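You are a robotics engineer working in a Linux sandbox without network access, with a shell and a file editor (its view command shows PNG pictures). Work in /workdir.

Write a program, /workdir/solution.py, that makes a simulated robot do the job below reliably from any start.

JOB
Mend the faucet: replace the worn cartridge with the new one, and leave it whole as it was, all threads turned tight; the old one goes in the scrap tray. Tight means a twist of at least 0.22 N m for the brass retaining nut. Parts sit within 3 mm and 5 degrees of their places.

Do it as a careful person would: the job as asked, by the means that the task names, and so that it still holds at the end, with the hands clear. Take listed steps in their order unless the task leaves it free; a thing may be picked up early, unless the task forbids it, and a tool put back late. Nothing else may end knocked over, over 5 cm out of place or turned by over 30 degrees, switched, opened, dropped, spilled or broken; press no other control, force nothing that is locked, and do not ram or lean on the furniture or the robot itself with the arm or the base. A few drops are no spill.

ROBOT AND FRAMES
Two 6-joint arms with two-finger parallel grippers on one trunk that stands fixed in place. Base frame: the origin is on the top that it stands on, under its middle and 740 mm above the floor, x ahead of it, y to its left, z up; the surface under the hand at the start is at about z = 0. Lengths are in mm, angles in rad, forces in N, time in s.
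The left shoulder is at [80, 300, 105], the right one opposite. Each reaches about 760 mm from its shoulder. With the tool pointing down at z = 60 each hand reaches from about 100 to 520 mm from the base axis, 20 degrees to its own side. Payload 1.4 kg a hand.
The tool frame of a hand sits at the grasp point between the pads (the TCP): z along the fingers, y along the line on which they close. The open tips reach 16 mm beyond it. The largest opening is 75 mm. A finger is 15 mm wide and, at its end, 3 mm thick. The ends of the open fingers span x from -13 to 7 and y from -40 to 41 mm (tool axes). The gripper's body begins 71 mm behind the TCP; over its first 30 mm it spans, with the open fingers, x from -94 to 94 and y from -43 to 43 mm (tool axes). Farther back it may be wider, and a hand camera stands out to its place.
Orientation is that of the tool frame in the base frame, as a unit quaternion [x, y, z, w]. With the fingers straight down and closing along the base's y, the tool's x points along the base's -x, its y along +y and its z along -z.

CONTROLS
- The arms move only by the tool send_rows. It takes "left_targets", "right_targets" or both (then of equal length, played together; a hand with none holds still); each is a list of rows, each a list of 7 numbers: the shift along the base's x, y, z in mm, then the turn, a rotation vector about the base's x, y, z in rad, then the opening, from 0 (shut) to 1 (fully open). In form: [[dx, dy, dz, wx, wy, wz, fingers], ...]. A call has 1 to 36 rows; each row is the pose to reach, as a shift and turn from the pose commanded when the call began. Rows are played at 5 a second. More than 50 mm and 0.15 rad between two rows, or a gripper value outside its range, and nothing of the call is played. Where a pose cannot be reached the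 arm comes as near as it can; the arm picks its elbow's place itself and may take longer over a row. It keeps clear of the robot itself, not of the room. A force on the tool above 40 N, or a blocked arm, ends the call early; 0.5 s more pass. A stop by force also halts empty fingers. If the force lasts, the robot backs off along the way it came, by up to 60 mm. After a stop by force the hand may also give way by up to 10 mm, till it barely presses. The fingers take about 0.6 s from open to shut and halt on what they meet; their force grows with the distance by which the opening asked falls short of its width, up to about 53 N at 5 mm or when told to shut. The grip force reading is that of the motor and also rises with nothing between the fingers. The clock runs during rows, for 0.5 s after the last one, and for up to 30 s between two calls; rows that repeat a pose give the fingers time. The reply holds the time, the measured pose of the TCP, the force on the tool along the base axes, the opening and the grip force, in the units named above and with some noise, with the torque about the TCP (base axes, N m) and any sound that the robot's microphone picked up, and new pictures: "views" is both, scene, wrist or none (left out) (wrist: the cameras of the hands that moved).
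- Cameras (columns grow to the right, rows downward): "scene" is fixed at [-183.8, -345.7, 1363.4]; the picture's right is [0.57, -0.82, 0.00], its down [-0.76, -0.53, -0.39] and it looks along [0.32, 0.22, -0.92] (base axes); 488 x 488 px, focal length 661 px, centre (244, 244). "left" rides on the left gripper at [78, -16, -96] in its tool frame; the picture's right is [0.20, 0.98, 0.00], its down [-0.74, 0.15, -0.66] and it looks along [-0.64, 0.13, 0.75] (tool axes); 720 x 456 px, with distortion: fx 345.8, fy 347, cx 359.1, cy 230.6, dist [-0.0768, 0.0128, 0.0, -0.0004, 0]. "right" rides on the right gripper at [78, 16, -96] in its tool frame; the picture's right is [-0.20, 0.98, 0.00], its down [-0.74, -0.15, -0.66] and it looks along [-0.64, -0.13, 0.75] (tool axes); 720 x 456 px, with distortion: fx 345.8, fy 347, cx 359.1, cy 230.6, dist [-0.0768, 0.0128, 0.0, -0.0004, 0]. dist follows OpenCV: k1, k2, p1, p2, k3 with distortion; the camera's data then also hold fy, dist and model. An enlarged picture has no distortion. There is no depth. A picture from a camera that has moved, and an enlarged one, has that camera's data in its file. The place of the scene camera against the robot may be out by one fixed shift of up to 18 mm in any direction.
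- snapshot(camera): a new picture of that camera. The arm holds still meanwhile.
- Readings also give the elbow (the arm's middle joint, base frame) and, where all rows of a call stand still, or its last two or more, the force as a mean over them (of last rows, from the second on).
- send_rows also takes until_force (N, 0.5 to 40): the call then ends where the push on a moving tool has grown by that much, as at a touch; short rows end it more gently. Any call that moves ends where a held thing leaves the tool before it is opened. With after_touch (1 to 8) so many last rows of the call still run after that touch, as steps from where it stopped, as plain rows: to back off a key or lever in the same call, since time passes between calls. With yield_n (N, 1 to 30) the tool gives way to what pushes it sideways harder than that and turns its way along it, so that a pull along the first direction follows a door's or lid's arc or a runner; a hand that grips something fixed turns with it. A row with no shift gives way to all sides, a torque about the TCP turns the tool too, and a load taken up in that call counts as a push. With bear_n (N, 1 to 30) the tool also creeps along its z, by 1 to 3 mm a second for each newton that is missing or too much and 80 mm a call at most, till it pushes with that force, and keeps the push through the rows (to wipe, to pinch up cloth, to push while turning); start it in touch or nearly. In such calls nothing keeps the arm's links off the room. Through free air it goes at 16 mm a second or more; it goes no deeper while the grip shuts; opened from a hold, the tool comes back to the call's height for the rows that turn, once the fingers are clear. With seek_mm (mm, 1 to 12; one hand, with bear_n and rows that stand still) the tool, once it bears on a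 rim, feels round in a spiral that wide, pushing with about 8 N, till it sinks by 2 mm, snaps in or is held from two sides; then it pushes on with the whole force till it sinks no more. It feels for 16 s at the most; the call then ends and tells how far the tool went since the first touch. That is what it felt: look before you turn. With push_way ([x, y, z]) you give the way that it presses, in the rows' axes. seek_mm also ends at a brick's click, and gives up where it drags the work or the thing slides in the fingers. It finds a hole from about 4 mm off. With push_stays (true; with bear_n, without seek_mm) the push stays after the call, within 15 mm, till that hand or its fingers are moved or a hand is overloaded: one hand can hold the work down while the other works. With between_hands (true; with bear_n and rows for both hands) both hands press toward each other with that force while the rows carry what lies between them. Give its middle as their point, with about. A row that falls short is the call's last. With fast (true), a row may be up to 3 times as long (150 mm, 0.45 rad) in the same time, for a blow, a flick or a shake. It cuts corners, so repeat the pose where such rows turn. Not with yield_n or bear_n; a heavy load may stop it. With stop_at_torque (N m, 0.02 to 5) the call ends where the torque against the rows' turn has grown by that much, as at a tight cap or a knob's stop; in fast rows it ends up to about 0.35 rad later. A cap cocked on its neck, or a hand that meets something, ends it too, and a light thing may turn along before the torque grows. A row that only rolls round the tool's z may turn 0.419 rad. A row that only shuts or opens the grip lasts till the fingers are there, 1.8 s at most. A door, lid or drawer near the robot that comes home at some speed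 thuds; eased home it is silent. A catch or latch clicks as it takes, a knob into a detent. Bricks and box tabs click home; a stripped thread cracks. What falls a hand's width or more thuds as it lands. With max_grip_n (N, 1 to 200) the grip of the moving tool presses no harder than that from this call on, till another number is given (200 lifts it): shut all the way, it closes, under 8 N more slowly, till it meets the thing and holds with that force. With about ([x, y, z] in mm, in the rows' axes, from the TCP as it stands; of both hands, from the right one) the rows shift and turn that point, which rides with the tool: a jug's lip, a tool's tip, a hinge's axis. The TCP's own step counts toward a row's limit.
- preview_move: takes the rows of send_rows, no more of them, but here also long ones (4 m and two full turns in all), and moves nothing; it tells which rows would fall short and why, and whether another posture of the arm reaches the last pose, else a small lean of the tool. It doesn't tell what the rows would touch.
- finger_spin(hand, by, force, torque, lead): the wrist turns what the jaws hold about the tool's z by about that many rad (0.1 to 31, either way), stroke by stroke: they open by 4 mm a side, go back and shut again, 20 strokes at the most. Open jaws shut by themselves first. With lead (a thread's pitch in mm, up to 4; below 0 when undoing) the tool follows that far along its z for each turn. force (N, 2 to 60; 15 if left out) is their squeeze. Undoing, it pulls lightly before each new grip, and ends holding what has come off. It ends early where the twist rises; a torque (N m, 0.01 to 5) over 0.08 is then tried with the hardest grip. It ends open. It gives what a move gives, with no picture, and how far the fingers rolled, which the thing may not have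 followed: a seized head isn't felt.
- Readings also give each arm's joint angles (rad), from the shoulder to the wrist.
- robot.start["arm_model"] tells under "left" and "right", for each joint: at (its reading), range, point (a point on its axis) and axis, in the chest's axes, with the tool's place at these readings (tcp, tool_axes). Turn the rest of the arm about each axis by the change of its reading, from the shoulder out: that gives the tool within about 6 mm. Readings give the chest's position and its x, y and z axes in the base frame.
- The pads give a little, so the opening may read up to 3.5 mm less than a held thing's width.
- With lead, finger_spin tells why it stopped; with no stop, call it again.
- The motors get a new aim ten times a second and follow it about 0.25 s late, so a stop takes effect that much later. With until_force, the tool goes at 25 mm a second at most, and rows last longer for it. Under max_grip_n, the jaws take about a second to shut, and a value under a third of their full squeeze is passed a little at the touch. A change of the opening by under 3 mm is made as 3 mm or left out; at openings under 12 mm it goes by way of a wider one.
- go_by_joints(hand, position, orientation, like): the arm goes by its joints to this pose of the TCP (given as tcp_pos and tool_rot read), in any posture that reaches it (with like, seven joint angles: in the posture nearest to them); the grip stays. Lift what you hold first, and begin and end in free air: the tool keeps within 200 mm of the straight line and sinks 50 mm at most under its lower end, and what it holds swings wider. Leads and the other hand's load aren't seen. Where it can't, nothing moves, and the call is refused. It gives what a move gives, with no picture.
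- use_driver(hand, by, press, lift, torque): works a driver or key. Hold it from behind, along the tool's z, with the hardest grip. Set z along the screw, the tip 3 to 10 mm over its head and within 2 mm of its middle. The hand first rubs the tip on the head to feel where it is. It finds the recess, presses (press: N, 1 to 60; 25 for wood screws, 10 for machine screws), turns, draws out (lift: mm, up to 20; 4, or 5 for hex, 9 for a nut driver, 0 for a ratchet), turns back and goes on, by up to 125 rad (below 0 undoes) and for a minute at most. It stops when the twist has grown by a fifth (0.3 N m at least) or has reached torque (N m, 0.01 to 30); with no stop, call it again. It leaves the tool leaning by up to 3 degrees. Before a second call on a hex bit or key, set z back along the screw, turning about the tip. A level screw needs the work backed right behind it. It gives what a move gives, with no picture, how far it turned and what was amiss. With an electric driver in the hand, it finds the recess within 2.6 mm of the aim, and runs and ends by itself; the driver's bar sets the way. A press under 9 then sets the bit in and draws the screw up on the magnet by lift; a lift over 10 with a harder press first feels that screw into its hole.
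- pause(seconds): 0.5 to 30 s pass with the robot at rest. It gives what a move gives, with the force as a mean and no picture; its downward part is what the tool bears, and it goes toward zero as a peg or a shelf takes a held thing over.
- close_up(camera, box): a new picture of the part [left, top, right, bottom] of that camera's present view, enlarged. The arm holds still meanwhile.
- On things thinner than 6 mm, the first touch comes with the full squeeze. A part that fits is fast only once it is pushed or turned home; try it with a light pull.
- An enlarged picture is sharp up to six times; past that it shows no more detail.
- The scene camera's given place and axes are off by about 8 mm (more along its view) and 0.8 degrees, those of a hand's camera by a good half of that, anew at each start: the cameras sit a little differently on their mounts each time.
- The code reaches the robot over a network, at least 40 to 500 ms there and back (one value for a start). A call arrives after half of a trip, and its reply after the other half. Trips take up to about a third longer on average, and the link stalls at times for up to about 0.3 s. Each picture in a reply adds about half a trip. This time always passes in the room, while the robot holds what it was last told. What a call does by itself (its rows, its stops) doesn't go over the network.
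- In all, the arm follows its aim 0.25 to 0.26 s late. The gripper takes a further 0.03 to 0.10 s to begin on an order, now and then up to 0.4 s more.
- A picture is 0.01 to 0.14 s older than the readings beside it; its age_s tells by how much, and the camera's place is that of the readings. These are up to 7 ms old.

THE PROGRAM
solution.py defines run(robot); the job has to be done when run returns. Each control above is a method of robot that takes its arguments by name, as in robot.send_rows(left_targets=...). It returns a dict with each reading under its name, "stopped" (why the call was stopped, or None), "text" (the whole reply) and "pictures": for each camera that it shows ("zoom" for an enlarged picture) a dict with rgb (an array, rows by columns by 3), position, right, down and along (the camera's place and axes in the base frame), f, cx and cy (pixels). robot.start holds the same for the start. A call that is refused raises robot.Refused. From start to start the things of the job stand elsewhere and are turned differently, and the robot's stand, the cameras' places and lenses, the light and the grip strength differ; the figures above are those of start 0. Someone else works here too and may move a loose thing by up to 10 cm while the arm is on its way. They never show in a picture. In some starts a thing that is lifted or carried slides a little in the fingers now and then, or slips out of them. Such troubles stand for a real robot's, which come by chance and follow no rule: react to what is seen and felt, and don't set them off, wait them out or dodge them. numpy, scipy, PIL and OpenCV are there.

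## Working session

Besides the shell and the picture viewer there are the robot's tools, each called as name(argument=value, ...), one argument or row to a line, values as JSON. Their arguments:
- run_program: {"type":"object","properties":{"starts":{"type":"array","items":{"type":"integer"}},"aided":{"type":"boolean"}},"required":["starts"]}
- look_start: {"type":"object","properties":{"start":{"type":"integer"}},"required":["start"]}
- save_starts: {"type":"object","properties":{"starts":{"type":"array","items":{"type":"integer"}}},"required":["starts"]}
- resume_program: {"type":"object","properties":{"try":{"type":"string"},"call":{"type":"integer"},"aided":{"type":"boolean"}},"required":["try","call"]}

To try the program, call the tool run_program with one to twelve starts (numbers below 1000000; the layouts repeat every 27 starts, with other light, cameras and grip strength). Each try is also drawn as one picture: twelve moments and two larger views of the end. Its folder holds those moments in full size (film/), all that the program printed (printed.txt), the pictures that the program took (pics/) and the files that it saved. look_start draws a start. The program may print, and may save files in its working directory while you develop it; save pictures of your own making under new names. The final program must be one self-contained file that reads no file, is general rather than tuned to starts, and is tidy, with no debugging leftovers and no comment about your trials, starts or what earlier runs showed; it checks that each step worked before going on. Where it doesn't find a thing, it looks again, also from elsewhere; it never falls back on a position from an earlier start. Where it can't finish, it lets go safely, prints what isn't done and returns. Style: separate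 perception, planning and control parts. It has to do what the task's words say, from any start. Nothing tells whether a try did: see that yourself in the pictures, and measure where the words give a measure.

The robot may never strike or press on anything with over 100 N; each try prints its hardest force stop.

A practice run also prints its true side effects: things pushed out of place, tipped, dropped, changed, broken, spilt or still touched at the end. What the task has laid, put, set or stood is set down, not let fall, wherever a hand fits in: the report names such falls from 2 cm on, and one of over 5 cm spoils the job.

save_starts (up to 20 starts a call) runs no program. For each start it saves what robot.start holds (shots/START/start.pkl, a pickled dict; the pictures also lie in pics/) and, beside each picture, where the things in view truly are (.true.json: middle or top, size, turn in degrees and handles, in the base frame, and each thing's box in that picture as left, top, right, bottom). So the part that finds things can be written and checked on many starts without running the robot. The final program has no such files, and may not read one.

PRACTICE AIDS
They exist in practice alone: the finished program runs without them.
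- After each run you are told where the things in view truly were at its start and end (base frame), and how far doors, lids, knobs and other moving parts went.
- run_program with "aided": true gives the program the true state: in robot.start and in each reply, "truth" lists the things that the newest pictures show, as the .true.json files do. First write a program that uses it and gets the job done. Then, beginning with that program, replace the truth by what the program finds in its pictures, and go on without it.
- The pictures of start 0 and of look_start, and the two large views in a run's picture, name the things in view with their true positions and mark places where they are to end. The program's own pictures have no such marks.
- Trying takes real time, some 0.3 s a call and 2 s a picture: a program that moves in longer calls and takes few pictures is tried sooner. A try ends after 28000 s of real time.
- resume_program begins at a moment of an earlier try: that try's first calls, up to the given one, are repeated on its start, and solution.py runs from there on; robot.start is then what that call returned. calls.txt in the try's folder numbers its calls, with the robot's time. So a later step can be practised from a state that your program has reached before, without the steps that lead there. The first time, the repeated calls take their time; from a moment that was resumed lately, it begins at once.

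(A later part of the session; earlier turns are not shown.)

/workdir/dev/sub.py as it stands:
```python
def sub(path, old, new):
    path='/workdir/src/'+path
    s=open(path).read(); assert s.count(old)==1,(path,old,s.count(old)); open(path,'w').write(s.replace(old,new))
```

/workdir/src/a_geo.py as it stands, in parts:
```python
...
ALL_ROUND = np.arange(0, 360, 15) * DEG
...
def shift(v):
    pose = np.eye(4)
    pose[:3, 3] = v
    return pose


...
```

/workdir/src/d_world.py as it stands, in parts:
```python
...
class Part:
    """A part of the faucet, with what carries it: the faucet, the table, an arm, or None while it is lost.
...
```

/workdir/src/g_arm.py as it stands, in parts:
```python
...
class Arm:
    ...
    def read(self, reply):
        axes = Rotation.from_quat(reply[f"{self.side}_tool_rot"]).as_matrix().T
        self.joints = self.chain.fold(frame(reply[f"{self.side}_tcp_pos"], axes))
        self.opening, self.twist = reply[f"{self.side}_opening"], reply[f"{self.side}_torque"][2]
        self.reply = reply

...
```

```bash
cd /workdir; cmp solution.py bak/solution_043.py && echo same; diff -r src bak/src_043 && echo srcsame; wc -l src/*; cat src/d_world.py
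```

```text
same
srcsame
   123 src/a_geo.py
   298 src/b_core.py
    62 src/c_models.py
   199 src/d_find.py
   289 src/d_world.py
    87 src/e_chain.py
   347 src/f_plan.py
   229 src/g_arm.py
   586 src/h_job.py
  2220 total


# ----------------------------------------------------------------------------
# Keeping track of where things are
# ----------------------------------------------------------------------------

class Part:
    """A part of the faucet, with what carries it: the faucet, the table, an arm, or None while it is lost.

    width    what the opening reads when the part is held
    tips     the height in its own frame that the fingertips stay above
    facings  the ways that a hand may face to hold it
    waist    the height and the width at which it is held when it has fallen over
    handles  other points by which it can be shifted, each with the most that it is wide there
    gates    the lifts above its seat at which it is lined up before it goes lower
    landing  the lift at which it comes to rest before it is pressed or turned home
    rest     how it stands on the table
    falls    the turns in degrees about x and y with which it may lie on a level top,
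    props    and those with which it may lean on something
    period   the turn in degrees about its z axis after which it looks the same
    wobble   how far it may be turned about its own axes from where it is thought to be
    tried    the poses of the hand that have failed to take it
    missed   the points at which it was thought to be but was not
    """

    facings, handles, period = ALL_ROUND, [], 0
    falls, props = [(0, 0), (0, 90), (0, 180)], [(0, y) for y in (23, 45, 68, 113, 135, 158)]

    def __init__(self, name, colour, carrier):
        self.name, self.colour, self.carrier, self.local = name, colour, carrier, HOME
        self.tried, self.missed = [], []

    @property
    def pose(self):
        return self.carrier.pose @ self.local if self.carrier else self.local

    @property
    def middle(self):
        return carry(self.pose, middle_of(self.solids))

    @property
    def bulk(self):
        return self.bulk_at(self.pose)

    def bulk_at(self, pose):
        """The middle of the part's thickest piece."""
        return carry(pose, self.solids[0].middle)

    @property
    def lift(self):
        return self.local[2, 3]

    def put(self, carrier, pose):
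        self.carrier, self.local = carrier, inverse(carrier.pose) @ pose if carrier else pose

    def miss(self):
        self.missed.append(self.bulk)
        self.put(None, self.pose)

    def seat(self, faucet, lift=0.0, yaw=0.0):
        self.carrier, self.local = faucet, raised(turn(Z * yaw), lift)

    def guesses(self, pose, spread):
        """The pose, and its turns about each axis that it may be well off about."""
        turns = [0.75 * sign * far * axis for far, axis in zip(spread[3:], HOME[:3, :3]) for sign in (1, -1)
                 if far > 0.09]
        return [pose] + [pose @ turn(vector, middle_of(self.solids)) for vector in turns]

    def swivels(self):
        """The poses that the part takes when it is turned where it lies."""
        period = 360 if np.sin(tilt_of(self.pose)) > 0.1 else self.period
        return [turn(Z * yaw * DEG, self.bulk) @ self.pose for yaw in range(10, period, 10)]

    def stances(self, point, x, y):
        """The poses all round with the part's bulk at this point, turned by so many degrees about y and x."""
        yaws = np.arange(0, 360 if y % 180 else max(self.period, 1), 15) * DEG
        return [pose @ shift(-self.solids[0].middle)
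                for pose in turns_of(shift(point) @ turn(X * x * DEG) @ turn(Y * y * DEG), yaws)]


class Lever(Part):
    solids, width, tips, waist, gates, landing = LEVER, 34.6, 147, (150, 34.6), (19,), 2
    facings, handles = np.add.outer((-90, 90), np.arange(-30, 31, 10)).ravel() * DEG, [((0, -70, 162), 28)]
    rest, period, wobble = turn(X * 11 * DEG, -18 * Y) @ shift(-144 * Z), 360, (0.05, 0.05, 0.15)
    falls = [(6, 0), (6, 90), (0, 180), (6, 270)]
    props = [*itertools.product((-25, 30), (0, 90, 180, 270)), *itertools.product([0], (40, 140, 220, 320))]


class Dome(Part):
    solids, width, tips, waist, gates, landing = DOME, 48.4, 118.5, (122, 48.4), (48, 22), 1.5
    rest, wobble = shift(-115 * Z), (0.02, 0.02, 0.002)


class Nut(Part):
    solids, width, tips, waist, gates, landing = NUT, 31.4, 124.5, (116, 36.8), (52, 29), 6
    facings = np.arange(30, 360, 60) * DEG
    rest, period, wobble = shift(-111 * Z), 60, (0.02, 0.02, 0.45)


class Cartridge(Part):
    solids, width, tips, waist, gates, landing = CARTRIDGE, 22.7, 124.5, (101, 32.6), (52, 35), 4
    rest, falls, wobble = shift(-77 * Z), Part.falls[:2], (0.2, 0.2, 0.002)


class Table:
    """The table top, with the grid cells that are not free. It carries whatever lies loose."""

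    pose, taken = HOME, None


class Faucet:
    """The faucet's pose: `pose` as the last sight showed it, and `steady` from a Kalman filter
    that also learns the joint offsets of the arms from all sights of it."""

    TOP = shift(Z * 130)
    NOISE = np.diag(np.square([1.5] * 3 + [0.008] * 3))

    def __init__(self, chains):
        self.chains, self.lost = chains, True
        self.pose = self.steady = self.covariance = None

    def restart(self, sight, seen):
        self.steady, self.lost = shift(place(seen) * (1, 1, 0)) @ turn(Z * yaw_of(seen)), False
        self.covariance = np.diag(np.square([0.03] * 6 * len(self.chains) + [40, 40, 0.1]))
        self.update(sight, seen)

    def update(self, sight, seen):
        chain, before = sight.camera.chain, sight.tool
        first = 6 * self.chains.index(chain)
        slope = np.zeros((6, len(self.covariance)))
        slope[:, first:first + 6] = -chain.jacobian(sight.joints, place(seen @ self.TOP))
        slope[[0, 1, 5], [-3, -2, -1]] = 1
        self.covariance[-3:, -3:] += np.diag(np.square([0.3, 0.3, 0.002]))
        gain = self.covariance @ slope.T @ inverse(slope @ self.covariance @ slope.T + self.NOISE)
        step = gain @ difference(seen @ self.TOP, self.steady @ self.TOP)
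        self.covariance -= gain @ slope @ self.covariance
        for each, change in zip(self.chains, step[:-3].reshape(-1, 6)):
            each.offsets += change
        self.steady = moved(self.steady, [*step[-3:-1], 0, 0, 0, step[-1]])
        self.pose = sight.tool @ inverse(before) @ seen


class World:
    """All that is known of the things on the table."""

    SURE = 0.45     # share of a thing's outline that has to be found
    CLEAR = 0.65    # share that leaves no doubt
    FLOOR = -8      # a part that seems to lie lower than this is mistaken

    def __init__(self, chains):
        self.chains, self.faucet, self.table, self.tray = chains, Faucet(chains), Table(), None
        self.lever, self.dome = Lever("lever", CHROME, self.faucet), Dome("dome", CHROME, self.faucet)
        self.nut, self.worn = Nut("nut", BRASS, self.faucet), Cartridge("worn cartridge", BROWN, self.faucet)
        self.new = Cartridge("new cartridge", BLUE, None)
        self.parts = [self.lever, self.dome, self.nut, self.worn, self.new]

    def bodies(self, without=()):
        """The faucet and the parts as (solids, pose)."""
        parts = [(part.solids, part.pose) for part in self.parts if part.carrier and part not in without]
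        return parts + ([] if self.faucet in without else [(FAUCET, self.faucet.pose)])

    def assembly(self):
        """The parts that are known to sit in their very places, and their solids with the faucet's."""
        home = [part for part in (self.lever, self.dome, self.worn, self.new)
                if part.carrier is self.faucet and np.allclose(part.local, HOME)]
        return home, sum((part.solids for part in home), FAUCET)

    def is_on_faucet(self, point):
        x, y, z = carry(inverse(self.faucet.pose), point)
        return np.hypot(x, y) < 60 and z > 85

    def is_in_tray(self, point):
        return self.tray is not None and np.all(np.abs(carry(inverse(self.tray), point)) < (45, 65, 40))

    def is_free(self, point):
        """Whether the bulk of a part can be at this point."""
        gaps = [solid.distance(carry(inverse(pose), point)) for solids, pose in self.bodies() for solid in solids]
        return self.is_on_faucet(point) or (point[2] > self.FLOOR and min(gaps) > -4)

    def found(self, part, pose):
        """Note where a lost part has turned up: loose, or back in its place."""
        local = inverse(self.faucet.pose) @ pose
        x, y, z = part.bulk_at(local) - part.bulk_at(HOME)
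        if np.hypot(x, y) < 6 and abs(z) < 14 and tilt_of(local) < 0.15:
            part.seat(self.faucet, max(z, 0.1), yaw_of(local))
        else:
            part.put(self.table, pose)

    def lose(self, part):
        """Note that a part is not where it was thought to be."""
        if part.carrier is self.faucet:
            self.faucet.lost = True
        else:
            part.miss()

    def spot_faucet(self, sights):
        pose, share, sight = find_faucet(sights, self.assembly()[1])
        if share < self.SURE:
            raise Trouble("the faucet is not to be seen")
        self.faucet.restart(sight, pose)

    def map_table(self, sights):
        """Note the clutter and the tray, and about where the new cartridge is if that is not known."""
        self.table.taken, self.tray = clutter(sights), find_tray(sights)
        for spot in spots_in(np.any([coloured_cells(sight, BLUE) for sight in sights], 0))[:1]:
            if not self.new.carrier:
                self.new.put(None, shift(spot) @ self.new.rest)

    def see_faucet(self, sight, rough=False):
        """Correct the faucet's pose and the arm's joint offsets. Returns whether it was seen."""
        (home, solids), expected = self.assembly(), self.faucet.steady
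        others = self.bodies(without=[self.faucet, *home])
        fit = HOME, 0.0
        if not rough:
            fit = sight.locate(solids, [expected], 8, 4, [3, 3, 2, 0.015, 0.015, 0.02], others)
        if fit[1] < self.SURE:
            tilts = itertools.product((-4, 0, 4), (-4, 0, 4), (-8, -4, 0, 4, 8))
            guesses = [turn(np.multiply(tilt, DEG), place(expected @ Faucet.TOP)) @ expected for tilt in tilts]
            fit = sight.locate(solids, guesses, 36, 24, ROUGH, others, tries=6)
        if fit[1] >= self.SURE:
            self.faucet.update(sight, fit[0])
        return fit[1] >= self.SURE

    def see(self, part, sight):
        """Correct a part's pose. Returns whether it was seen about where it was thought to be."""
        if part.carrier is self.faucet:
            return self.see_faucet(sight)
        fit, swivels, others = (HOME, 0.0), [], self.bodies(without=[part])
        if part.carrier is self.table:
            spread, swivels = [20, 20, 5, *part.wobble], part.swivels()
            fit = sight.locate(part.solids, part.guesses(part.pose, spread), 30, 8, spread, others)
        elif part.carrier.camera is sight.camera:
            spread = [2.5, 2.5, 2.5, 0.1, 0.1, min(part.wobble[2], 0.08)]
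            fit = sight.locate(part.solids, part.guesses(part.pose, spread), 10, 8, spread, others)
        if fit[1] < self.CLEAR:
            spread = [20, 20, 12, 0.25, 0.25, part.wobble[2]]
            guesses = part.guesses(part.pose, spread) + swivels
            wider = sight.locate(part.solids, guesses, 30, 20, spread, others, tries=5)
            fit = wider if wider[1] > fit[1] + 0.04 else fit
        if seen := fit[1] >= self.SURE and part.bulk_at(fit[0])[2] > self.FLOOR:
            part.put(part.carrier, fit[0])
        return seen

    def gauge(self, part, sight):
        """How high a part on the faucet sits above its seat, and how it is turned there."""
        spread = [0.1, 0.1, 4, 0.005, 0.005, part.wobble[2]]
        level = self.faucet.pose @ turn(Z * yaw_of(part.local))
        guesses = [guess for lift in (0, 3, 6) for guess in part.guesses(raised(level, lift), spread)]
        pose, share = sight.locate(part.solids, guesses, 0, 0, spread, self.bodies(without=[part]))
        if share < 0.7 * self.SURE:
            part.miss()
            raise Trouble(f"the {part.name} is not to be seen on the faucet")
        local = inverse(self.faucet.pose) @ pose
        return local[2, 3], yaw_of(local)

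    def suspects(self, part, sight, earlier):
        """Points in a sight where a lost part may be, those nearest to where it was first."""
        view, cells = sight.views[0], coloured_cells(sight, part.colour) & (GRID[..., 0] < 500)
        if part is not self.new:
            cells &= changed_cells(sight, earlier)
        known = [*self.bodies(without=[self.faucet]), ([BODY, SPOUT], self.faucet.pose)]
        cells[cells] = ~hidden_by(known, GRID[cells], view.eye)
        points = []
        for pixel in map(view.project, spots_in(cells)):
            on_slab = SLAB.distance(carry(inverse(self.faucet.pose), view.at_height(pixel, 30) - Z)) < 0
            points.append(view.at_height(pixel, 18 + 30 * on_slab))
        return sorted(points, key=lambda point: np.linalg.norm(point - part.bulk))

    def identify(self, part, sights, point):
        """The likeliest pose of a lost part near a point, as two sights show it: (pose, share of outline found)."""
        spread, others, fits = [15, 15, 15, 0.15, 0.15, part.wobble[2]], self.bodies(), [(None, 0.0)]
        for ways, doubt in ((part.falls, 0.0), (part.props, 0.04)):
            for way, (first, second) in itertools.product(ways, (sights, sights[::-1])):
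                fit = first.locate(part.solids, part.stances(point, *way), 28, 20, spread, others, tries=2)
                check = second.locate(part.solids, fit[:1], 10, 10, spread, others)
                colour = max(sight.colour_share(part.colour, part.solids, fit[0], others) for sight in sights)
                bulk = part.bulk_at(pose := best_of([fit, check])[0])
                if colour > 0.3 and self.is_free(bulk) and any(sight.shows(bulk) for sight in sights):
                    misses = min(sum(np.linalg.norm(bulk - each) < 15 for each in part.missed), 3)
                    fits.append((pose, (fit[1] + check[1]) / 2 - doubt - 0.05 * misses))
            if best_of(fits)[1] > self.CLEAR + 0.05:
                break
        return best_of(fits)

    def novelty(self, part, pose, sight, earlier):
        """What it adds to a fit's share that its outline shows in a sight, and not in an earlier one from there."""
        now, then = (each.locate(part.solids, [pose], 10, 8, [8] * 3 + [0.05] * 3, self.bodies())[1]
                     for each in (sight, earlier))
        return np.clip(0.4 * (now - then - 0.15), 0, 0.1)
```

```bash
cd /workdir; cat src/h_job.py
```

```text
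# ----------------------------------------------------------------------------
# Handling parts
# ----------------------------------------------------------------------------

class Jammed(Trouble):
    """A part does not go all the way onto the faucet."""


class Handler:
    """Takes, carries, fits and turns parts with one arm, checking each move by sight and feel."""

    HOVER = 50      # mm short of a grip from where the hand looks first

    def __init__(self, arm, world):
        self.arm, self.world = arm, world
        self.source = None      # where the held part was picked up

    def look_at(self, part):
        return self.world.see(part, self.arm.look(part.middle))

    def expect(self, part):
        """Look at a part that is in no hand. If it is not where it was thought to be, it counts as lost."""
        if part.carrier is self.world.faucet and part.lift:
            part.seat(self.world.faucet, *self.gauge(part))
        elif not self.look_at(part):
            self.world.lose(part)
            raise Trouble(f"the {part.name} is not where it was")

    def meet_faucet(self):
        """Look at the faucet from several sides, to learn where the hand truly is."""
        seen = 0
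        for roll in (0, 1.3, -1.3):
            top = place(raised(self.world.faucet.steady, 222))
            facing = self.arm.chain.outward(top) + roll
            pose = self.arm.chain.within_reach(hand_pose(top - 15 * heading(facing), facing))
            if self.arm.chain.margin(pose) > 0 and clearance(pose, obstacles_for(self.world)) > 25:
                self.arm.travel(pose)
                seen += self.world.see_faucet(self.arm.look(), rough=True)
        if not seen:
            self.world.faucet.lost = True
            raise Trouble("the faucet is not to be seen from close by")

    def suspects(self, part):
        """Points where a lost part may be, each with the sights from now and from the start that suggest it.
        The arm goes on from station to station as they are asked for."""
        arm, world = self.arm, self.world
        top = part.bulk_at(raised(world.faucet.pose, 12))
        if world.is_on_faucet(part.bulk):
            yield top, ()
        for station in sorted(arm.stations, key=lambda each: np.linalg.norm(each.middle - part.bulk)):
            arm.travel(station.tool)
            sights = arm.look(), station
            yield from ((point, sights) for point in world.suspects(part, *sights)[:4])
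        yield top, ()

    def inspect(self, part, point):
        """Look at a point from two sides for a lost part: (pose, share of outline found)."""
        arm, world, sights = self.arm, self.world, []
        for pose in viewpoints(world, arm.chain, place(arm.camera.mount), point, arm.stations, arm.reaches):
            arm.travel(pose)
            sights.append(arm.look(point, 75))
            if world.is_on_faucet(point):
                world.see_faucet(sights[-1])
        return world.identify(part, sights, point) if sights else (None, 0.0)

    def search(self, part):
        """Look for a lost part all round the arm: (pose, share of outline found)."""
        fits, inspected = [(None, 0.0)], []
        self.arm.open_to(75)
        for point, sights in self.suspects(part):
            if all(np.linalg.norm(point - each) > 22 for each in inspected):
                inspected.append(point)
                pose, share = self.inspect(part, point)
                if sights and share:
                    share += self.world.novelty(part, pose, *sights)
                fits.append((pose, share))
                if share >= World.CLEAR:
                    break
        return best_of(fits)

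    def look_for_tray(self):
        """Find the tray anew. Returns how far it is from where it was."""
        before = self.world.tray
        tray = None if before is None else find_tray([self.arm.overview(place(before))])
        tray = find_tray(self.arm.scan()) if tray is None else tray
        if tray is None:
            raise Trouble("the scrap tray is not to be seen")
        self.world.tray = tray
        return place(tray) - place(tray if before is None else before)

    def reach_for(self, part, tool, back=Z):
        """Bring the open fingers round a part, against the direction `back`.
        `tool()` gives their pose from the part as it is seen."""
        arm = self.arm
        arm.follow([shift(back * gap) @ tool() for gap in np.linspace(self.HOVER, 0, 7)[[0, 0, 1, 2, 3, 4, 5, 6]]])
        self.look_at(part)
        for tolerance in (1.3, 1.8, 2.5, 4):
            if np.linalg.norm(arm.miss(tool())) < tolerance:
                return
            arm.settle(tool())
        raise Trouble(f"the fingers do not get to the {part.name}")

    def grasp(self, part, grip, back=Z):
        self.reach_for(part, lambda: part.pose @ grip.tool, back)
        if not self.arm.shut(grip.width, grip.leeway):
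            raise Trouble(f"the fingers missed the {part.name}")

    def hold(self, part):
        """Note that the part now goes with the hand."""
        part.put(self.arm, part.pose)
        self.arm.pivot = place(part.local @ inverse(part.rest))

    def pick(self, part, grip):
        """Pick a part up. Returns False, having done nothing, if a look shows that this needs a new plan."""
        before = part.middle
        part.tried.append(part.pose @ grip.tool)
        self.arm.open_to(finger_room(part, grip, obstacles_for(self.world, part))[0])
        self.arm.travel(raised(part.pose @ grip.tool, self.HOVER))
        self.expect(part)
        cost = taking_strain(self.world, self.arm.chain, part, grip, SLACKS[-1] + 2)
        if np.linalg.norm(part.middle - before) > 25 or np.isinf(cost):
            return False
        try:
            self.grasp(part, grip)
        except Trouble:
            part.miss()
            raise
        part.tried, part.missed = [], []
        self.lift_off(part)
        return True

    def lift_off(self, part):
        """Draw a gripped part straight up, harder while it sticks."""
        arm, start, before = self.arm, self.arm.pose, (part.carrier, part.local)
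        lift = part.gates[0] - part.lift if part.carrier is self.world.faucet else 40
        self.source = part.pose
        self.hold(part)
        for pull in (0, 8, 16, 24, 32):
            with suppress(Stopped):
                arm.slide(raised(start, lift + 4), push=pull)
            if arm.pose[2, 3] - start[2, 3] > lift - 5:
                return
        part.carrier, part.local = before
        raise Trouble(f"the {part.name} does not come off")

    def take_over(self, part, giver):
        """Take a part that has fallen over from the other hand, by its top."""
        arm, leaver, self.source = self.arm, self.arm, None
        if not (way := plan_hand_over(self.world, part, inverse(part.local), giver.arm.chain)):
            raise Trouble(f"the {part.name} cannot be handed over")
        pose, grip = way
        giver.arm.travel(pose @ inverse(part.local) @ shift(-90 * Z))
        giver.look_at(part)
        giver.arm.slide(pose @ inverse(part.local), step=15)
        arm.open_to(grip.width + PLAY)
        try:
            arm.travel(part.pose @ grip.tool @ shift(-90 * Z))
            arm.slide(part.pose @ grip.tool @ shift(-self.HOVER * Z), step=12)
            if not self.look_at(part):
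                raise Trouble(f"the {part.name} is not to be seen in the other hand")
            self.grasp(part, grip, back=part.pose[:3, 2])
            self.hold(part)
            leaver = giver.arm
        finally:
            leaver.back_off()
            leaver.retire()

    def set_down(self, part, goal):
        """Lower the held part till it is felt to stand, and let go of it."""
        arm = self.arm
        arm.travel(raised(goal @ inverse(part.local), 35))
        self.look_at(part)
        tool = goal @ inverse(part.local)
        for lift in range(5, -30, -6):
            arm.slide(raised(tool, lift), step=6 if lift > 0 else 3)
            if arm.pose[2, 3] - tool[2, 3] - lift > 3:
                break
        else:
            raise Trouble(f"the {part.name} finds nothing to stand on")
        part.put(self.world.table, shift(-arm.miss(tool)) @ goal)
        arm.release(arm.opening + PLAY)
        arm.slide(raised(arm.pose, self.HOVER), step=12)
        self.expect(part)

    def park(self, part):
        """Set the held part down on bare table, or else back where it came from."""
        obstacles = obstacles_for(self.world, part)
        goals = free_places(self.world, self.arm.chain, part, part.rest)
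        costs = [strain(self.arm.chain, goal @ inverse(part.local), obstacles) + 0.001 * rank
                 for rank, goal in enumerate(goals)]
        if np.isfinite(min(costs, default=np.inf)):
            self.set_down(part, goals[np.argmin(costs)])
        elif self.source is not None:
            self.set_down(part, self.source)
        else:
            raise Trouble(f"there is no room for the {part.name}")

    def line_up(self, part, yaw, lift, tolerance, nudge):
        """Bring the held part over its seat. Returns the tool's pose with the part right in the seat."""
        arm, world = self.arm, self.world
        for tries_left in range(4, -1, -1):
            top = carry(world.faucet.pose, Z * 120)
            sight = arm.look((top + part.middle) / 2, 40 + np.linalg.norm(top - part.middle) / 2)
            if not (world.see_faucet(sight) and world.see(part, sight)):
                raise Trouble(f"the {part.name} is not to be seen over the faucet")
            seated = shift(nudge) @ world.faucet.pose @ turn(Z * yaw) @ inverse(part.local)
            wanted = arm.chain.within_reach(raised(seated, lift), arm.pivot)
            miss = np.linalg.norm(arm.miss(wanted)[:2])
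            askew = gaps_between(arm.pose, wanted)[1]
            if (miss < tolerance and askew < 0.03) or not tries_left:
                return seated
            if miss > 6 or askew > 0.08:
                arm.slide(wanted)
            arm.settle(wanted)

    def fit(self, part, yaw):
        """Lower the held part onto the faucet as far as it goes by itself. Returns its lift and yaw there."""
        arm, faucet = self.arm, self.world.faucet
        arm.travel(raised(faucet.pose @ turn(Z * yaw) @ inverse(part.local), part.gates[0] + 8))
        arm.heard, stage, lifts = "", 0, [*part.gates, part.landing - 1.5]
        nudges = [size * heading(facing_of(arm.pose) + angle * DEG)
                  for size, angle in ((0, 0), (0, 0), (1.3, 0), (1.3, 180), (1.3, 90), (1.3, 270))]
        while nudges:
            last = stage == len(part.gates) - 1
            seated = self.line_up(part, yaw, lifts[stage], 0.7 if last else 1.5, nudges[0])
            arm.slide(raised(seated, lifts[stage + 1]), step=4)
            local = inverse(faucet.pose) @ part.pose
            if local[2, 3] > lifts[stage + 1] + 5:
                nudges.pop(0)
                arm.slide(raised(seated, lifts[stage]))
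            elif last:
                return local[2, 3], yaw_of(local)
            else:
                stage += 1
        raise Jammed(f"the {part.name} does not go onto the faucet")

    def leave_on_faucet(self, part, lift=0.0, yaw=0.0):
        part.seat(self.world.faucet, lift, yaw)
        self.arm.release(part.width + PLAY)

    def press_home(self, part):
        arm = self.arm
        for push in (12, 20, 28, 36, 46):
            if "snap" in arm.heard:
                break
            with suppress(Stopped):
                arm.follow([arm.pose] * 2, -push, stride=10)
        if "snap" not in arm.heard:
            raise Trouble(f"the {part.name} does not snap home")

    def gauge(self, part):
        """Measure how a part sits on the faucet."""
        sight = self.arm.look(part.middle, 45)
        if not self.world.see_faucet(sight):
            self.world.faucet.lost = True
            raise Trouble("the faucet is not where it was")
        return self.world.gauge(part, sight)

    def check_seat(self, part, facings):
        """Measure from several sides that a part is right down: from one side alone, a lean can hide a lift."""
        lifts = []
        for facing in facings:
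            self.arm.travel(raised(turning_pose(part, facing), self.HOVER / 2))
            lifts.append(self.gauge(part)[0])
        if np.mean(lifts) > 2:
            part.seat(self.world.faucet, part.landing)
            raise Trouble(f"the {part.name} is not down in its seat")
        part.seat(self.world.faucet)

    def stand_by(self, part):
        """Put the open fingers round a part on the faucet. Returns the facings that they can turn between."""
        arm, faucet = self.arm, self.world.faucet
        ends = turning_range(arm.chain, part, obstacles_for(self.world, part))
        arm.open_to(part.width + 18)
        arm.travel(raised(turning_pose(part, np.mean(ends)), self.HOVER))
        part.seat(faucet, *self.gauge(part))
        self.reach_for(part, lambda: turning_pose(part, np.mean(ends)))
        return ends

    def swing(self, part, facing, step=0.35, **options):
        """Turn the hand about the part's axis till it faces this way."""
        outward = self.arm.chain.outward(part.middle)
        start = outward + wrap(facing_of(self.arm.pose) - outward)
        facings = np.linspace(start, facing, int(abs(facing - start) / step) + 2)[1:]
        self.arm.follow([turning_pose(part, each) for each in facings], fast=step > 0.14, **options)

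    def stroke(self, part, first, last, pitch=0.0, **options):
        """Grip a part on the faucet as near facing `first` as it allows, and turn it to facing `last`.
        Returns whether a rise of the twist ended that early. The fingers stay shut."""
        arm, faucet, sense = self.arm, self.world.faucet, np.sign(last - first)
        first += sense * np.min(sense * (yaw_of(part.pose) + part.facings - first) % (2 * np.pi))
        self.swing(part, first)
        if not arm.shut(part.width):
            raise Trouble(f"the fingers missed the {part.name}")
        before = facing_of(arm.pose)
        try:
            self.swing(part, last, **options)
            return False
        except Stopped:
            return True
        finally:
            angle = (last - first) / 2 + wrap(facing_of(arm.pose) - before - (last - first) / 2)
            part.seat(faucet, max(part.lift + pitch * angle / (2 * np.pi), 0), yaw_of(part.local) + angle)

    def is_loose(self, part):
        """Whether the gripped part follows a light pull."""
        start = self.arm.pose
        self.arm.slide(raised(start, 10), step=4)
        rise = self.arm.pose[2, 3] - start[2, 3]
        if rise > 6:
            part.seat(self.world.faucet, part.lift + rise, yaw_of(part.local))
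        return rise > 6

    def wind(self, step, twist):
        """Turn on in small steps till the part resists with this twist. Returns whether it did."""
        arm = self.arm
        for _ in range(12):
            if not arm.roll(step):
                break
            if -np.sign(step) * arm.twist >= twist:
                return True
        return False

    def let_go(self):
        """Put down whatever is held and open the fingers. Such a part is to be looked for afresh."""
        for part in self.world.parts:
            if part.carrier is self.arm:
                if self.arm.held_width:
                    self.park(part)
                part.put(None, part.pose)
        if not self.arm.fingers:
            self.arm.release(self.arm.opening + PLAY)


# ============================================================================
# The job
# ============================================================================

class Job:
    """The steps of the repair. Each can be begun again from whatever state a mishap leaves."""

    PITCH = 1.5     # mm that the nut moves in a turn
    TIGHT = 0.6     # N m, well above what is asked for
    MOST_STROKES = 32
    MOST_MOVES = 8
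    MOST_TRIES = 10

    def __init__(self, robot):
        self.arms = [Arm(robot, "right"), Arm(robot, "left")]
        self.world = World([arm.chain for arm in self.arms])
        self.hands = [Handler(arm, self.world) for arm in self.arms]

    def hands_near(self, point):
        return sorted(self.hands, key=lambda hand: np.linalg.norm(hand.arm.chain.base - point))

    def hand_at(self, point):
        """The handler of the arm nearest to the point, once the other arm is out of its way."""
        hand, other = self.hands_near(point)
        other.arm.retire()
        return hand

    def survey(self):
        sights = []
        for arm in sorted(self.arms, key=lambda each: each.retired):
            sights += arm.scan()
            arm.retire()
        self.world.spot_faucet(sights)
        for arm in self.arms[::-1]:
            self.hand_at(arm.chain.base).meet_faucet()
        self.world.map_table(sights)

    def find(self, part):
        """Search for a part if it is lost. Returns whether its place is known."""
        fits = []
        for hand in self.hands_near(part.middle):
            if not part.carrier:
                fits.append(self.hand_at(hand.arm.chain.base).search(part))
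                pose, share = best_of(fits)
                if share >= (World.CLEAR if len(fits) < len(self.hands) else World.SURE):
                    self.world.found(part, pose)
        return part.carrier is not None

    def require(self, part):
        if not self.find(part):
            raise Trouble(f"the {part.name} is not to be found")

    def plan(self, part, goals):
        """The next move with a part that the robot can make without meeting itself."""
        while move := plan_move(self.world, part, goals):
            if self.hand_at(move.chain.base).arm.reaches(tool := part.pose @ move.grip.tool):
                return move
            move.chain.barred.append(tool)
        for arm in self.arms:
            arm.chain.barred.clear()
        self.world.lose(part)
        raise Trouble(f"the {part.name} is out of reach")

    def advance(self, part, goals=()):
        """Make one move with a part. If that leaves it in a hand on the way to one of the goals,
        returns the hand and the goal's number."""
        move = self.plan(part, goals)
        hand, other = self.hands_near(move.chain.base)
        if not hand.pick(part, move.grip):
            return None
        for number, goal in enumerate(goals):
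            if goal is move.goal:
                return hand, number
        if move.goal is None:
            other.take_over(part, hand)
            other.park(part)
        else:
            hand.set_down(part, move.goal)
        return None

    def fetch(self, part, goals):
        """Get a part into a hand that can bring it to one of the goals: (hand, number of the goal)."""
        self.require(part)
        for _ in range(self.MOST_MOVES):
            if held := self.advance(part, goals):
                return held
        raise Trouble(f"the {part.name} cannot be brought to its place")

    def put_aside(self, part):
        """See to it that a part stands upright, off the faucet."""
        self.require(part)
        for _ in range(self.MOST_MOVES):
            if tilt_of(part.pose) < 0.5 and not self.world.is_on_faucet(part.bulk):
                return
            self.advance(part)
        raise Trouble(f"the {part.name} cannot be put aside")

    def put_on(self, part, yaws):
        """Fetch a part and lower it onto the faucet: (the hand that still holds it, its lift, its yaw)."""
        hand, number = self.fetch(part, turns_of(self.world.faucet.pose, yaws))
        return hand, *hand.fit(part, yaws[number])

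    def lay_on(self, part):
        """See to it that a part sits on the faucet, however it is turned. Returns the hand to turn it with."""
        self.require(part)
        if part.carrier is not self.world.faucet:
            hand, lift, yaw = self.put_on(part, ALL_ROUND)
            hand.leave_on_faucet(part, lift, yaw)
        return self.hand_at(part.middle)

    def unscrew_nut(self):
        nut = self.world.nut
        self.require(nut)
        if nut.carrier is not self.world.faucet:
            return self.put_aside(nut)
        hand = self.hand_at(nut.middle)
        low, high = hand.stand_by(nut)
        for _ in range(self.MOST_STROKES):
            careful = dict(step=0.13, stop_at_torque=0.35) if nut.lift > nut.landing - 2 else {}
            caught = hand.stroke(nut, low, high, self.PITCH, **careful)
            if (caught or nut.lift > nut.landing - 1) and hand.is_loose(nut):
                hand.lift_off(nut)
                return hand.park(nut)
            hand.arm.release(nut.width + 18)
        raise Trouble("the nut does not come loose")

    def take_out_worn_cartridge(self):
        """Should it get lost or out of reach on its way, the repair goes on and it is seen to at the end."""
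        world, worn = self.world, self.world.worn
        if self.find(worn) and not world.is_in_tray(worn.bulk):
            if world.is_on_faucet(worn.bulk) or len(worn.missed) < 4:
                self.scrap_worn_cartridge()

    def scrap_worn_cartridge(self):
        world, worn = self.world, self.world.worn
        if world.tray is None:
            self.hand_at(self.arms[1].chain.base).look_for_tray()
        goals = turns_of(raised(world.tray, 4) @ worn.rest, ALL_ROUND)
        hand, number = self.fetch(worn, goals)
        goal = goals[number]
        for _ in range(3):
            way = hand.look_for_tray()
            goal = shift(way) @ goal
            if np.linalg.norm(way) < 35:
                break
        hand.set_down(worn, goal)

    def check_tray(self):
        world, worn = self.world, self.world.worn
        self.require(worn)
        if not world.is_in_tray(worn.bulk):
            self.scrap_worn_cartridge()
        hand = self.hand_at(place(world.tray))
        hand.look_for_tray()
        hand.expect(worn)
        if not world.is_in_tray(worn.bulk):
            raise Trouble("the worn cartridge is not in the tray")

    def put_in_new_cartridge(self):
        """Lower the cartridge in, and turn it under a light push till its pins drop into their holes."""
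        new = self.world.new
        hand = self.lay_on(new)
        low, high = hand.stand_by(new)
        for _ in range(6):
            hand.stroke(new, low, high, step=0.1, push=-5, stop_at_torque=0.2)
            new.seat(self.world.faucet, hand.gauge(new)[0], yaw_of(new.local))
            if new.lift < 2 and hand.wind(0.02, 0.2):
                hand.arm.relax()
                hand.arm.roll(-4 * DEG)     # to the middle of its play, where the lever fits on its stem
                hand.arm.release(new.width + PLAY)
                return hand.check_seat(new, np.linspace(high, low, 3))
            hand.arm.release(new.width + 18)
        raise Trouble("the new cartridge does not drop into its seat")

    def screw_nut_on(self):
        """Should the nut jam, the next try begins with the cartridge under it."""
        new = self.world.new
        if new.lift:
            self.unscrew_nut()
            self.put_in_new_cartridge()
        try:
            self.tighten(self.world.nut)
        except Jammed:
            new.seat(self.world.faucet, new.landing)
            raise

    def tighten(self, nut):
        hand = self.lay_on(nut)
        low, high = hand.stand_by(nut)
        for _ in range(self.MOST_STROKES):
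            caught = hand.stroke(nut, high, low, self.PITCH, step=0.13, push=-3, stop_at_torque=0.3)
            tight = caught and hand.wind(-0.03, self.TIGHT)
            hand.arm.release(nut.width + 18)
            if tight:
                nut.seat(self.world.faucet, *hand.gauge(nut))
                if nut.lift > 2:
                    raise Jammed("the nut is tight before it is home")
                return
        raise Trouble("the nut does not get tight")

    def snap_on(self, part):
        hand = self.put_on(part, [0.0])[0]
        hand.press_home(part)
        hand.leave_on_faucet(part)
        hand.arm.slide(raised(hand.arm.pose, 30), step=12)
        lift, yaw = hand.gauge(part)
        if lift > 2.5 or abs(yaw) > 4 * DEG:
            raise Trouble(f"the {part.name} does not sit right")

    def attempt(self, step):
        """Do a step. Whatever ends it early, begin it again with empty hands."""
        for tries_left in reversed(range(self.MOST_TRIES)):
            try:
                for hand in self.hands:
                    hand.let_go()
                if self.world.faucet.lost:
                    self.survey()
                return step()
            except Exception as trouble:
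                print(f"Trouble: {trouble}.")
                if not tries_left:
                    raise

    def steps(self):
        world = self.world
        return [("stand the new cartridge up", lambda: self.put_aside(world.new)),
                ("take the lever off", lambda: self.put_aside(world.lever)),
                ("take the dome off", lambda: self.put_aside(world.dome)),
                ("unscrew the nut", self.unscrew_nut),
                ("take the worn cartridge out", self.take_out_worn_cartridge),
                ("put the new cartridge in", self.put_in_new_cartridge),
                ("screw the nut on tight", self.screw_nut_on),
                ("put the dome on", lambda: self.snap_on(world.dome)),
                ("put the lever on", lambda: self.snap_on(world.lever)),
                ("see the worn cartridge in the tray", self.check_tray)]


def run(robot):
    job = Job(robot)
    steps = job.steps()
    try:
        while steps:
            job.attempt(steps[0][1])
            print(f"Done: {steps.pop(0)[0]}.")
    except Exception as trouble:
        print(f"Stopped: {trouble}. Not done: {', '.join(name for name, _ in steps)}.")
    for hand in sorted(job.hands, key=lambda each: each.arm.retired):
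        for action in (hand.let_go, hand.arm.retire):
            with suppress(Exception):
                action()
```

```bash
cd /workdir; cat > /tmp/e.py <<'EOF'
exec(open('/workdir/dev/sub.py').read())
sub('d_world.py', '''    wobble   how far it may be turned about its own axes from where it is thought to be
''', '''    wobble   how far it may be turned about its own axes from where it is thought to be
    slack    how far it may stand aside, and lean, on the faucet before it is home
''')
sub('d_world.py', '''    facings, handles, period = ALL_ROUND, [], 0
''', '''    facings, handles, period, slack = ALL_ROUND, [], 0, (0.1, 0.005)
''')
sub('d_world.py', '''    rest, falls, wobble = shift(-77 * Z), Part.falls[:2], (0.2, 0.2, 0.002)
''', '''    rest, falls, wobble, slack = shift(-77 * Z), Part.falls[:2], (0.2, 0.2, 0.002), (0.5, 0.025)
''')
EOF
python3 /tmp/e.py; cat dev/seat3.py; cat dev/sub.py; grep -n "def locate" -A45 src/b_core.py; grep -n "def fit\|def refine" -A50 src/b_core.py | head -120
```

```text
exec(open('/workdir/dev/seat2.py').read().split("if __name__")[0])
for run in sys.argv[1:]:
    job,sights=load_run(run);w=job.world;rows=[]
    for n,z,s in sights:
        fits=[tight(w,s)]+[loose(w,s,[a,a,4,b,b,.002]) for a,b in((.7,.05),(1,.05),(.4,.05),(.5,.025))]
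        rows.append((n,z,[(carry(L,Z*116)[2]-116,sh,tilt_of(L)/DEG) for L,sh in fits]))
    pickle.dump(rows,open(f'/workdir/runs/{run}/seat3.pkl','wb'))
def sub(path, old, new):
    path='/workdir/src/'+path
    s=open(path).read(); assert s.count(old)==1,(path,old,s.count(old)); open(path,'w').write(s.replace(old,new))
286:def locate(solids, guesses, views, reach, depth, spread, others=(), tries=3):
287-    """Search round each guessed pose and refine the likeliest: (pose, share of outline found)."""
288-    ranked = []
289-    for guess in guesses:
290-        marks = carry_marks(guess, visible_marks(solids, guess, views[0].eye, others))
291-        score, step = best_shift(views[0], marks, reach, depth)
292-        ranked.append((score, shift(step) @ guess, guess))
293-    ranked.sort(key=lambda entry: -entry[0])
294-    return best_of([refine(solids, pose, views, guess, spread, others) for _, pose, guess in ranked[:tries]])
295-
296-
297-def best_of(fits):
298-    return max(fits, key=lambda fit: fit[1])
242:def refine(solids, pose, views, expected, spread, others=(), widths=(3.0, 2.0, 1.4, 1.0, 0.7)):
243-    """Fit the pose to the edges in the views, which share one eye.
244-
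245-    The pose is held near `expected` by `spread`: three lengths along the base's axes and three
246-    angles about its own. Returns the pose and the share of the outline that was found.
247-    """
248-    axes = np.eye(6)
249-    axes[3:, 3:] = expected[:3, :3]
250-    stiffness = axes @ np.diag(1 / np.square(spread)) @ axes.T
251-    pivot = shift(middle_of(solids))
252-    found = np.zeros(0)
253-    for width in widths:
254-        local = visible_marks(solids, pose, views[0].eye, others)
255-        for _ in range(3):
256-            marks = carry_marks(pose, local)
257-            normal, pull = stiffness.copy(), stiffness @ difference(expected @ pivot, pose @ pivot)
258-            found = np.zeros(0)
259-            for view in views:
260-                jacobian, offset, weight, blur = edge_pull(view, marks, place(pose @ pivot), width)
261-                normal += (jacobian.T * weight) @ jacobian / (3 * blur) ** 2
262-                pull += (jacobian.T * weight) @ offset / (3 * blur) ** 2
263-                found = np.r_[found, weight]
264-            pose = moved(pose @ pivot, np.linalg.solve(normal, pull)) @ inverse(pivot)
265-    return pose, found.sum() / max(len(found), 60)
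266-
267-
268-def edge_pull(view, marks, origin, width):
269-    """For each edge point in the view: how a move of the body shifts it across its edge,
270-    how far off the picture's edge lies, and how surely there is one."""
271-    blur = width * np.sqrt(view.focal[0] / 346)
272-    pixels, normals = view.outline(marks[:, :3], marks[:, 3:])
273-    keep = view.shows(pixels, 4)
274-    points, pixels, normals = marks[keep, :3], pixels[keep], normals[keep]
275-    if not keep.any():
276-        return np.zeros((0, 6)), np.zeros(0), np.zeros(0), blur
277-    offsets, clearness = view.edges_across(pixels, normals, int(3 * blur + 1))
278-    likelihood = clearness * np.exp(-0.5 * (offsets / blur) ** 2)
279-    total = likelihood.sum(1)
280-    slopes = np.stack([((view.project(points + 0.1 * axis) - pixels) * normals).sum(1) / 0.1
281-                       for axis in (X, Y, Z)], 1)
282-    offset = (likelihood * offsets).sum(1) / (total + 1e-9)
283-    return np.c_[slopes, np.cross(points - origin, slopes)], offset, 1.25 * total / (total + 0.25), blur
284-
285-
286-def locate(solids, guesses, views, reach, depth, spread, others=(), tries=3):
287-    """Search round each guessed pose and refine the likeliest: (pose, share of outline found)."""
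288-    ranked = []
289-    for guess in guesses:
290-        marks = carry_marks(guess, visible_marks(solids, guess, views[0].eye, others))
291-        score, step = best_shift(views[0], marks, reach, depth)
292-        ranked.append((score, shift(step) @ guess, guess))
```

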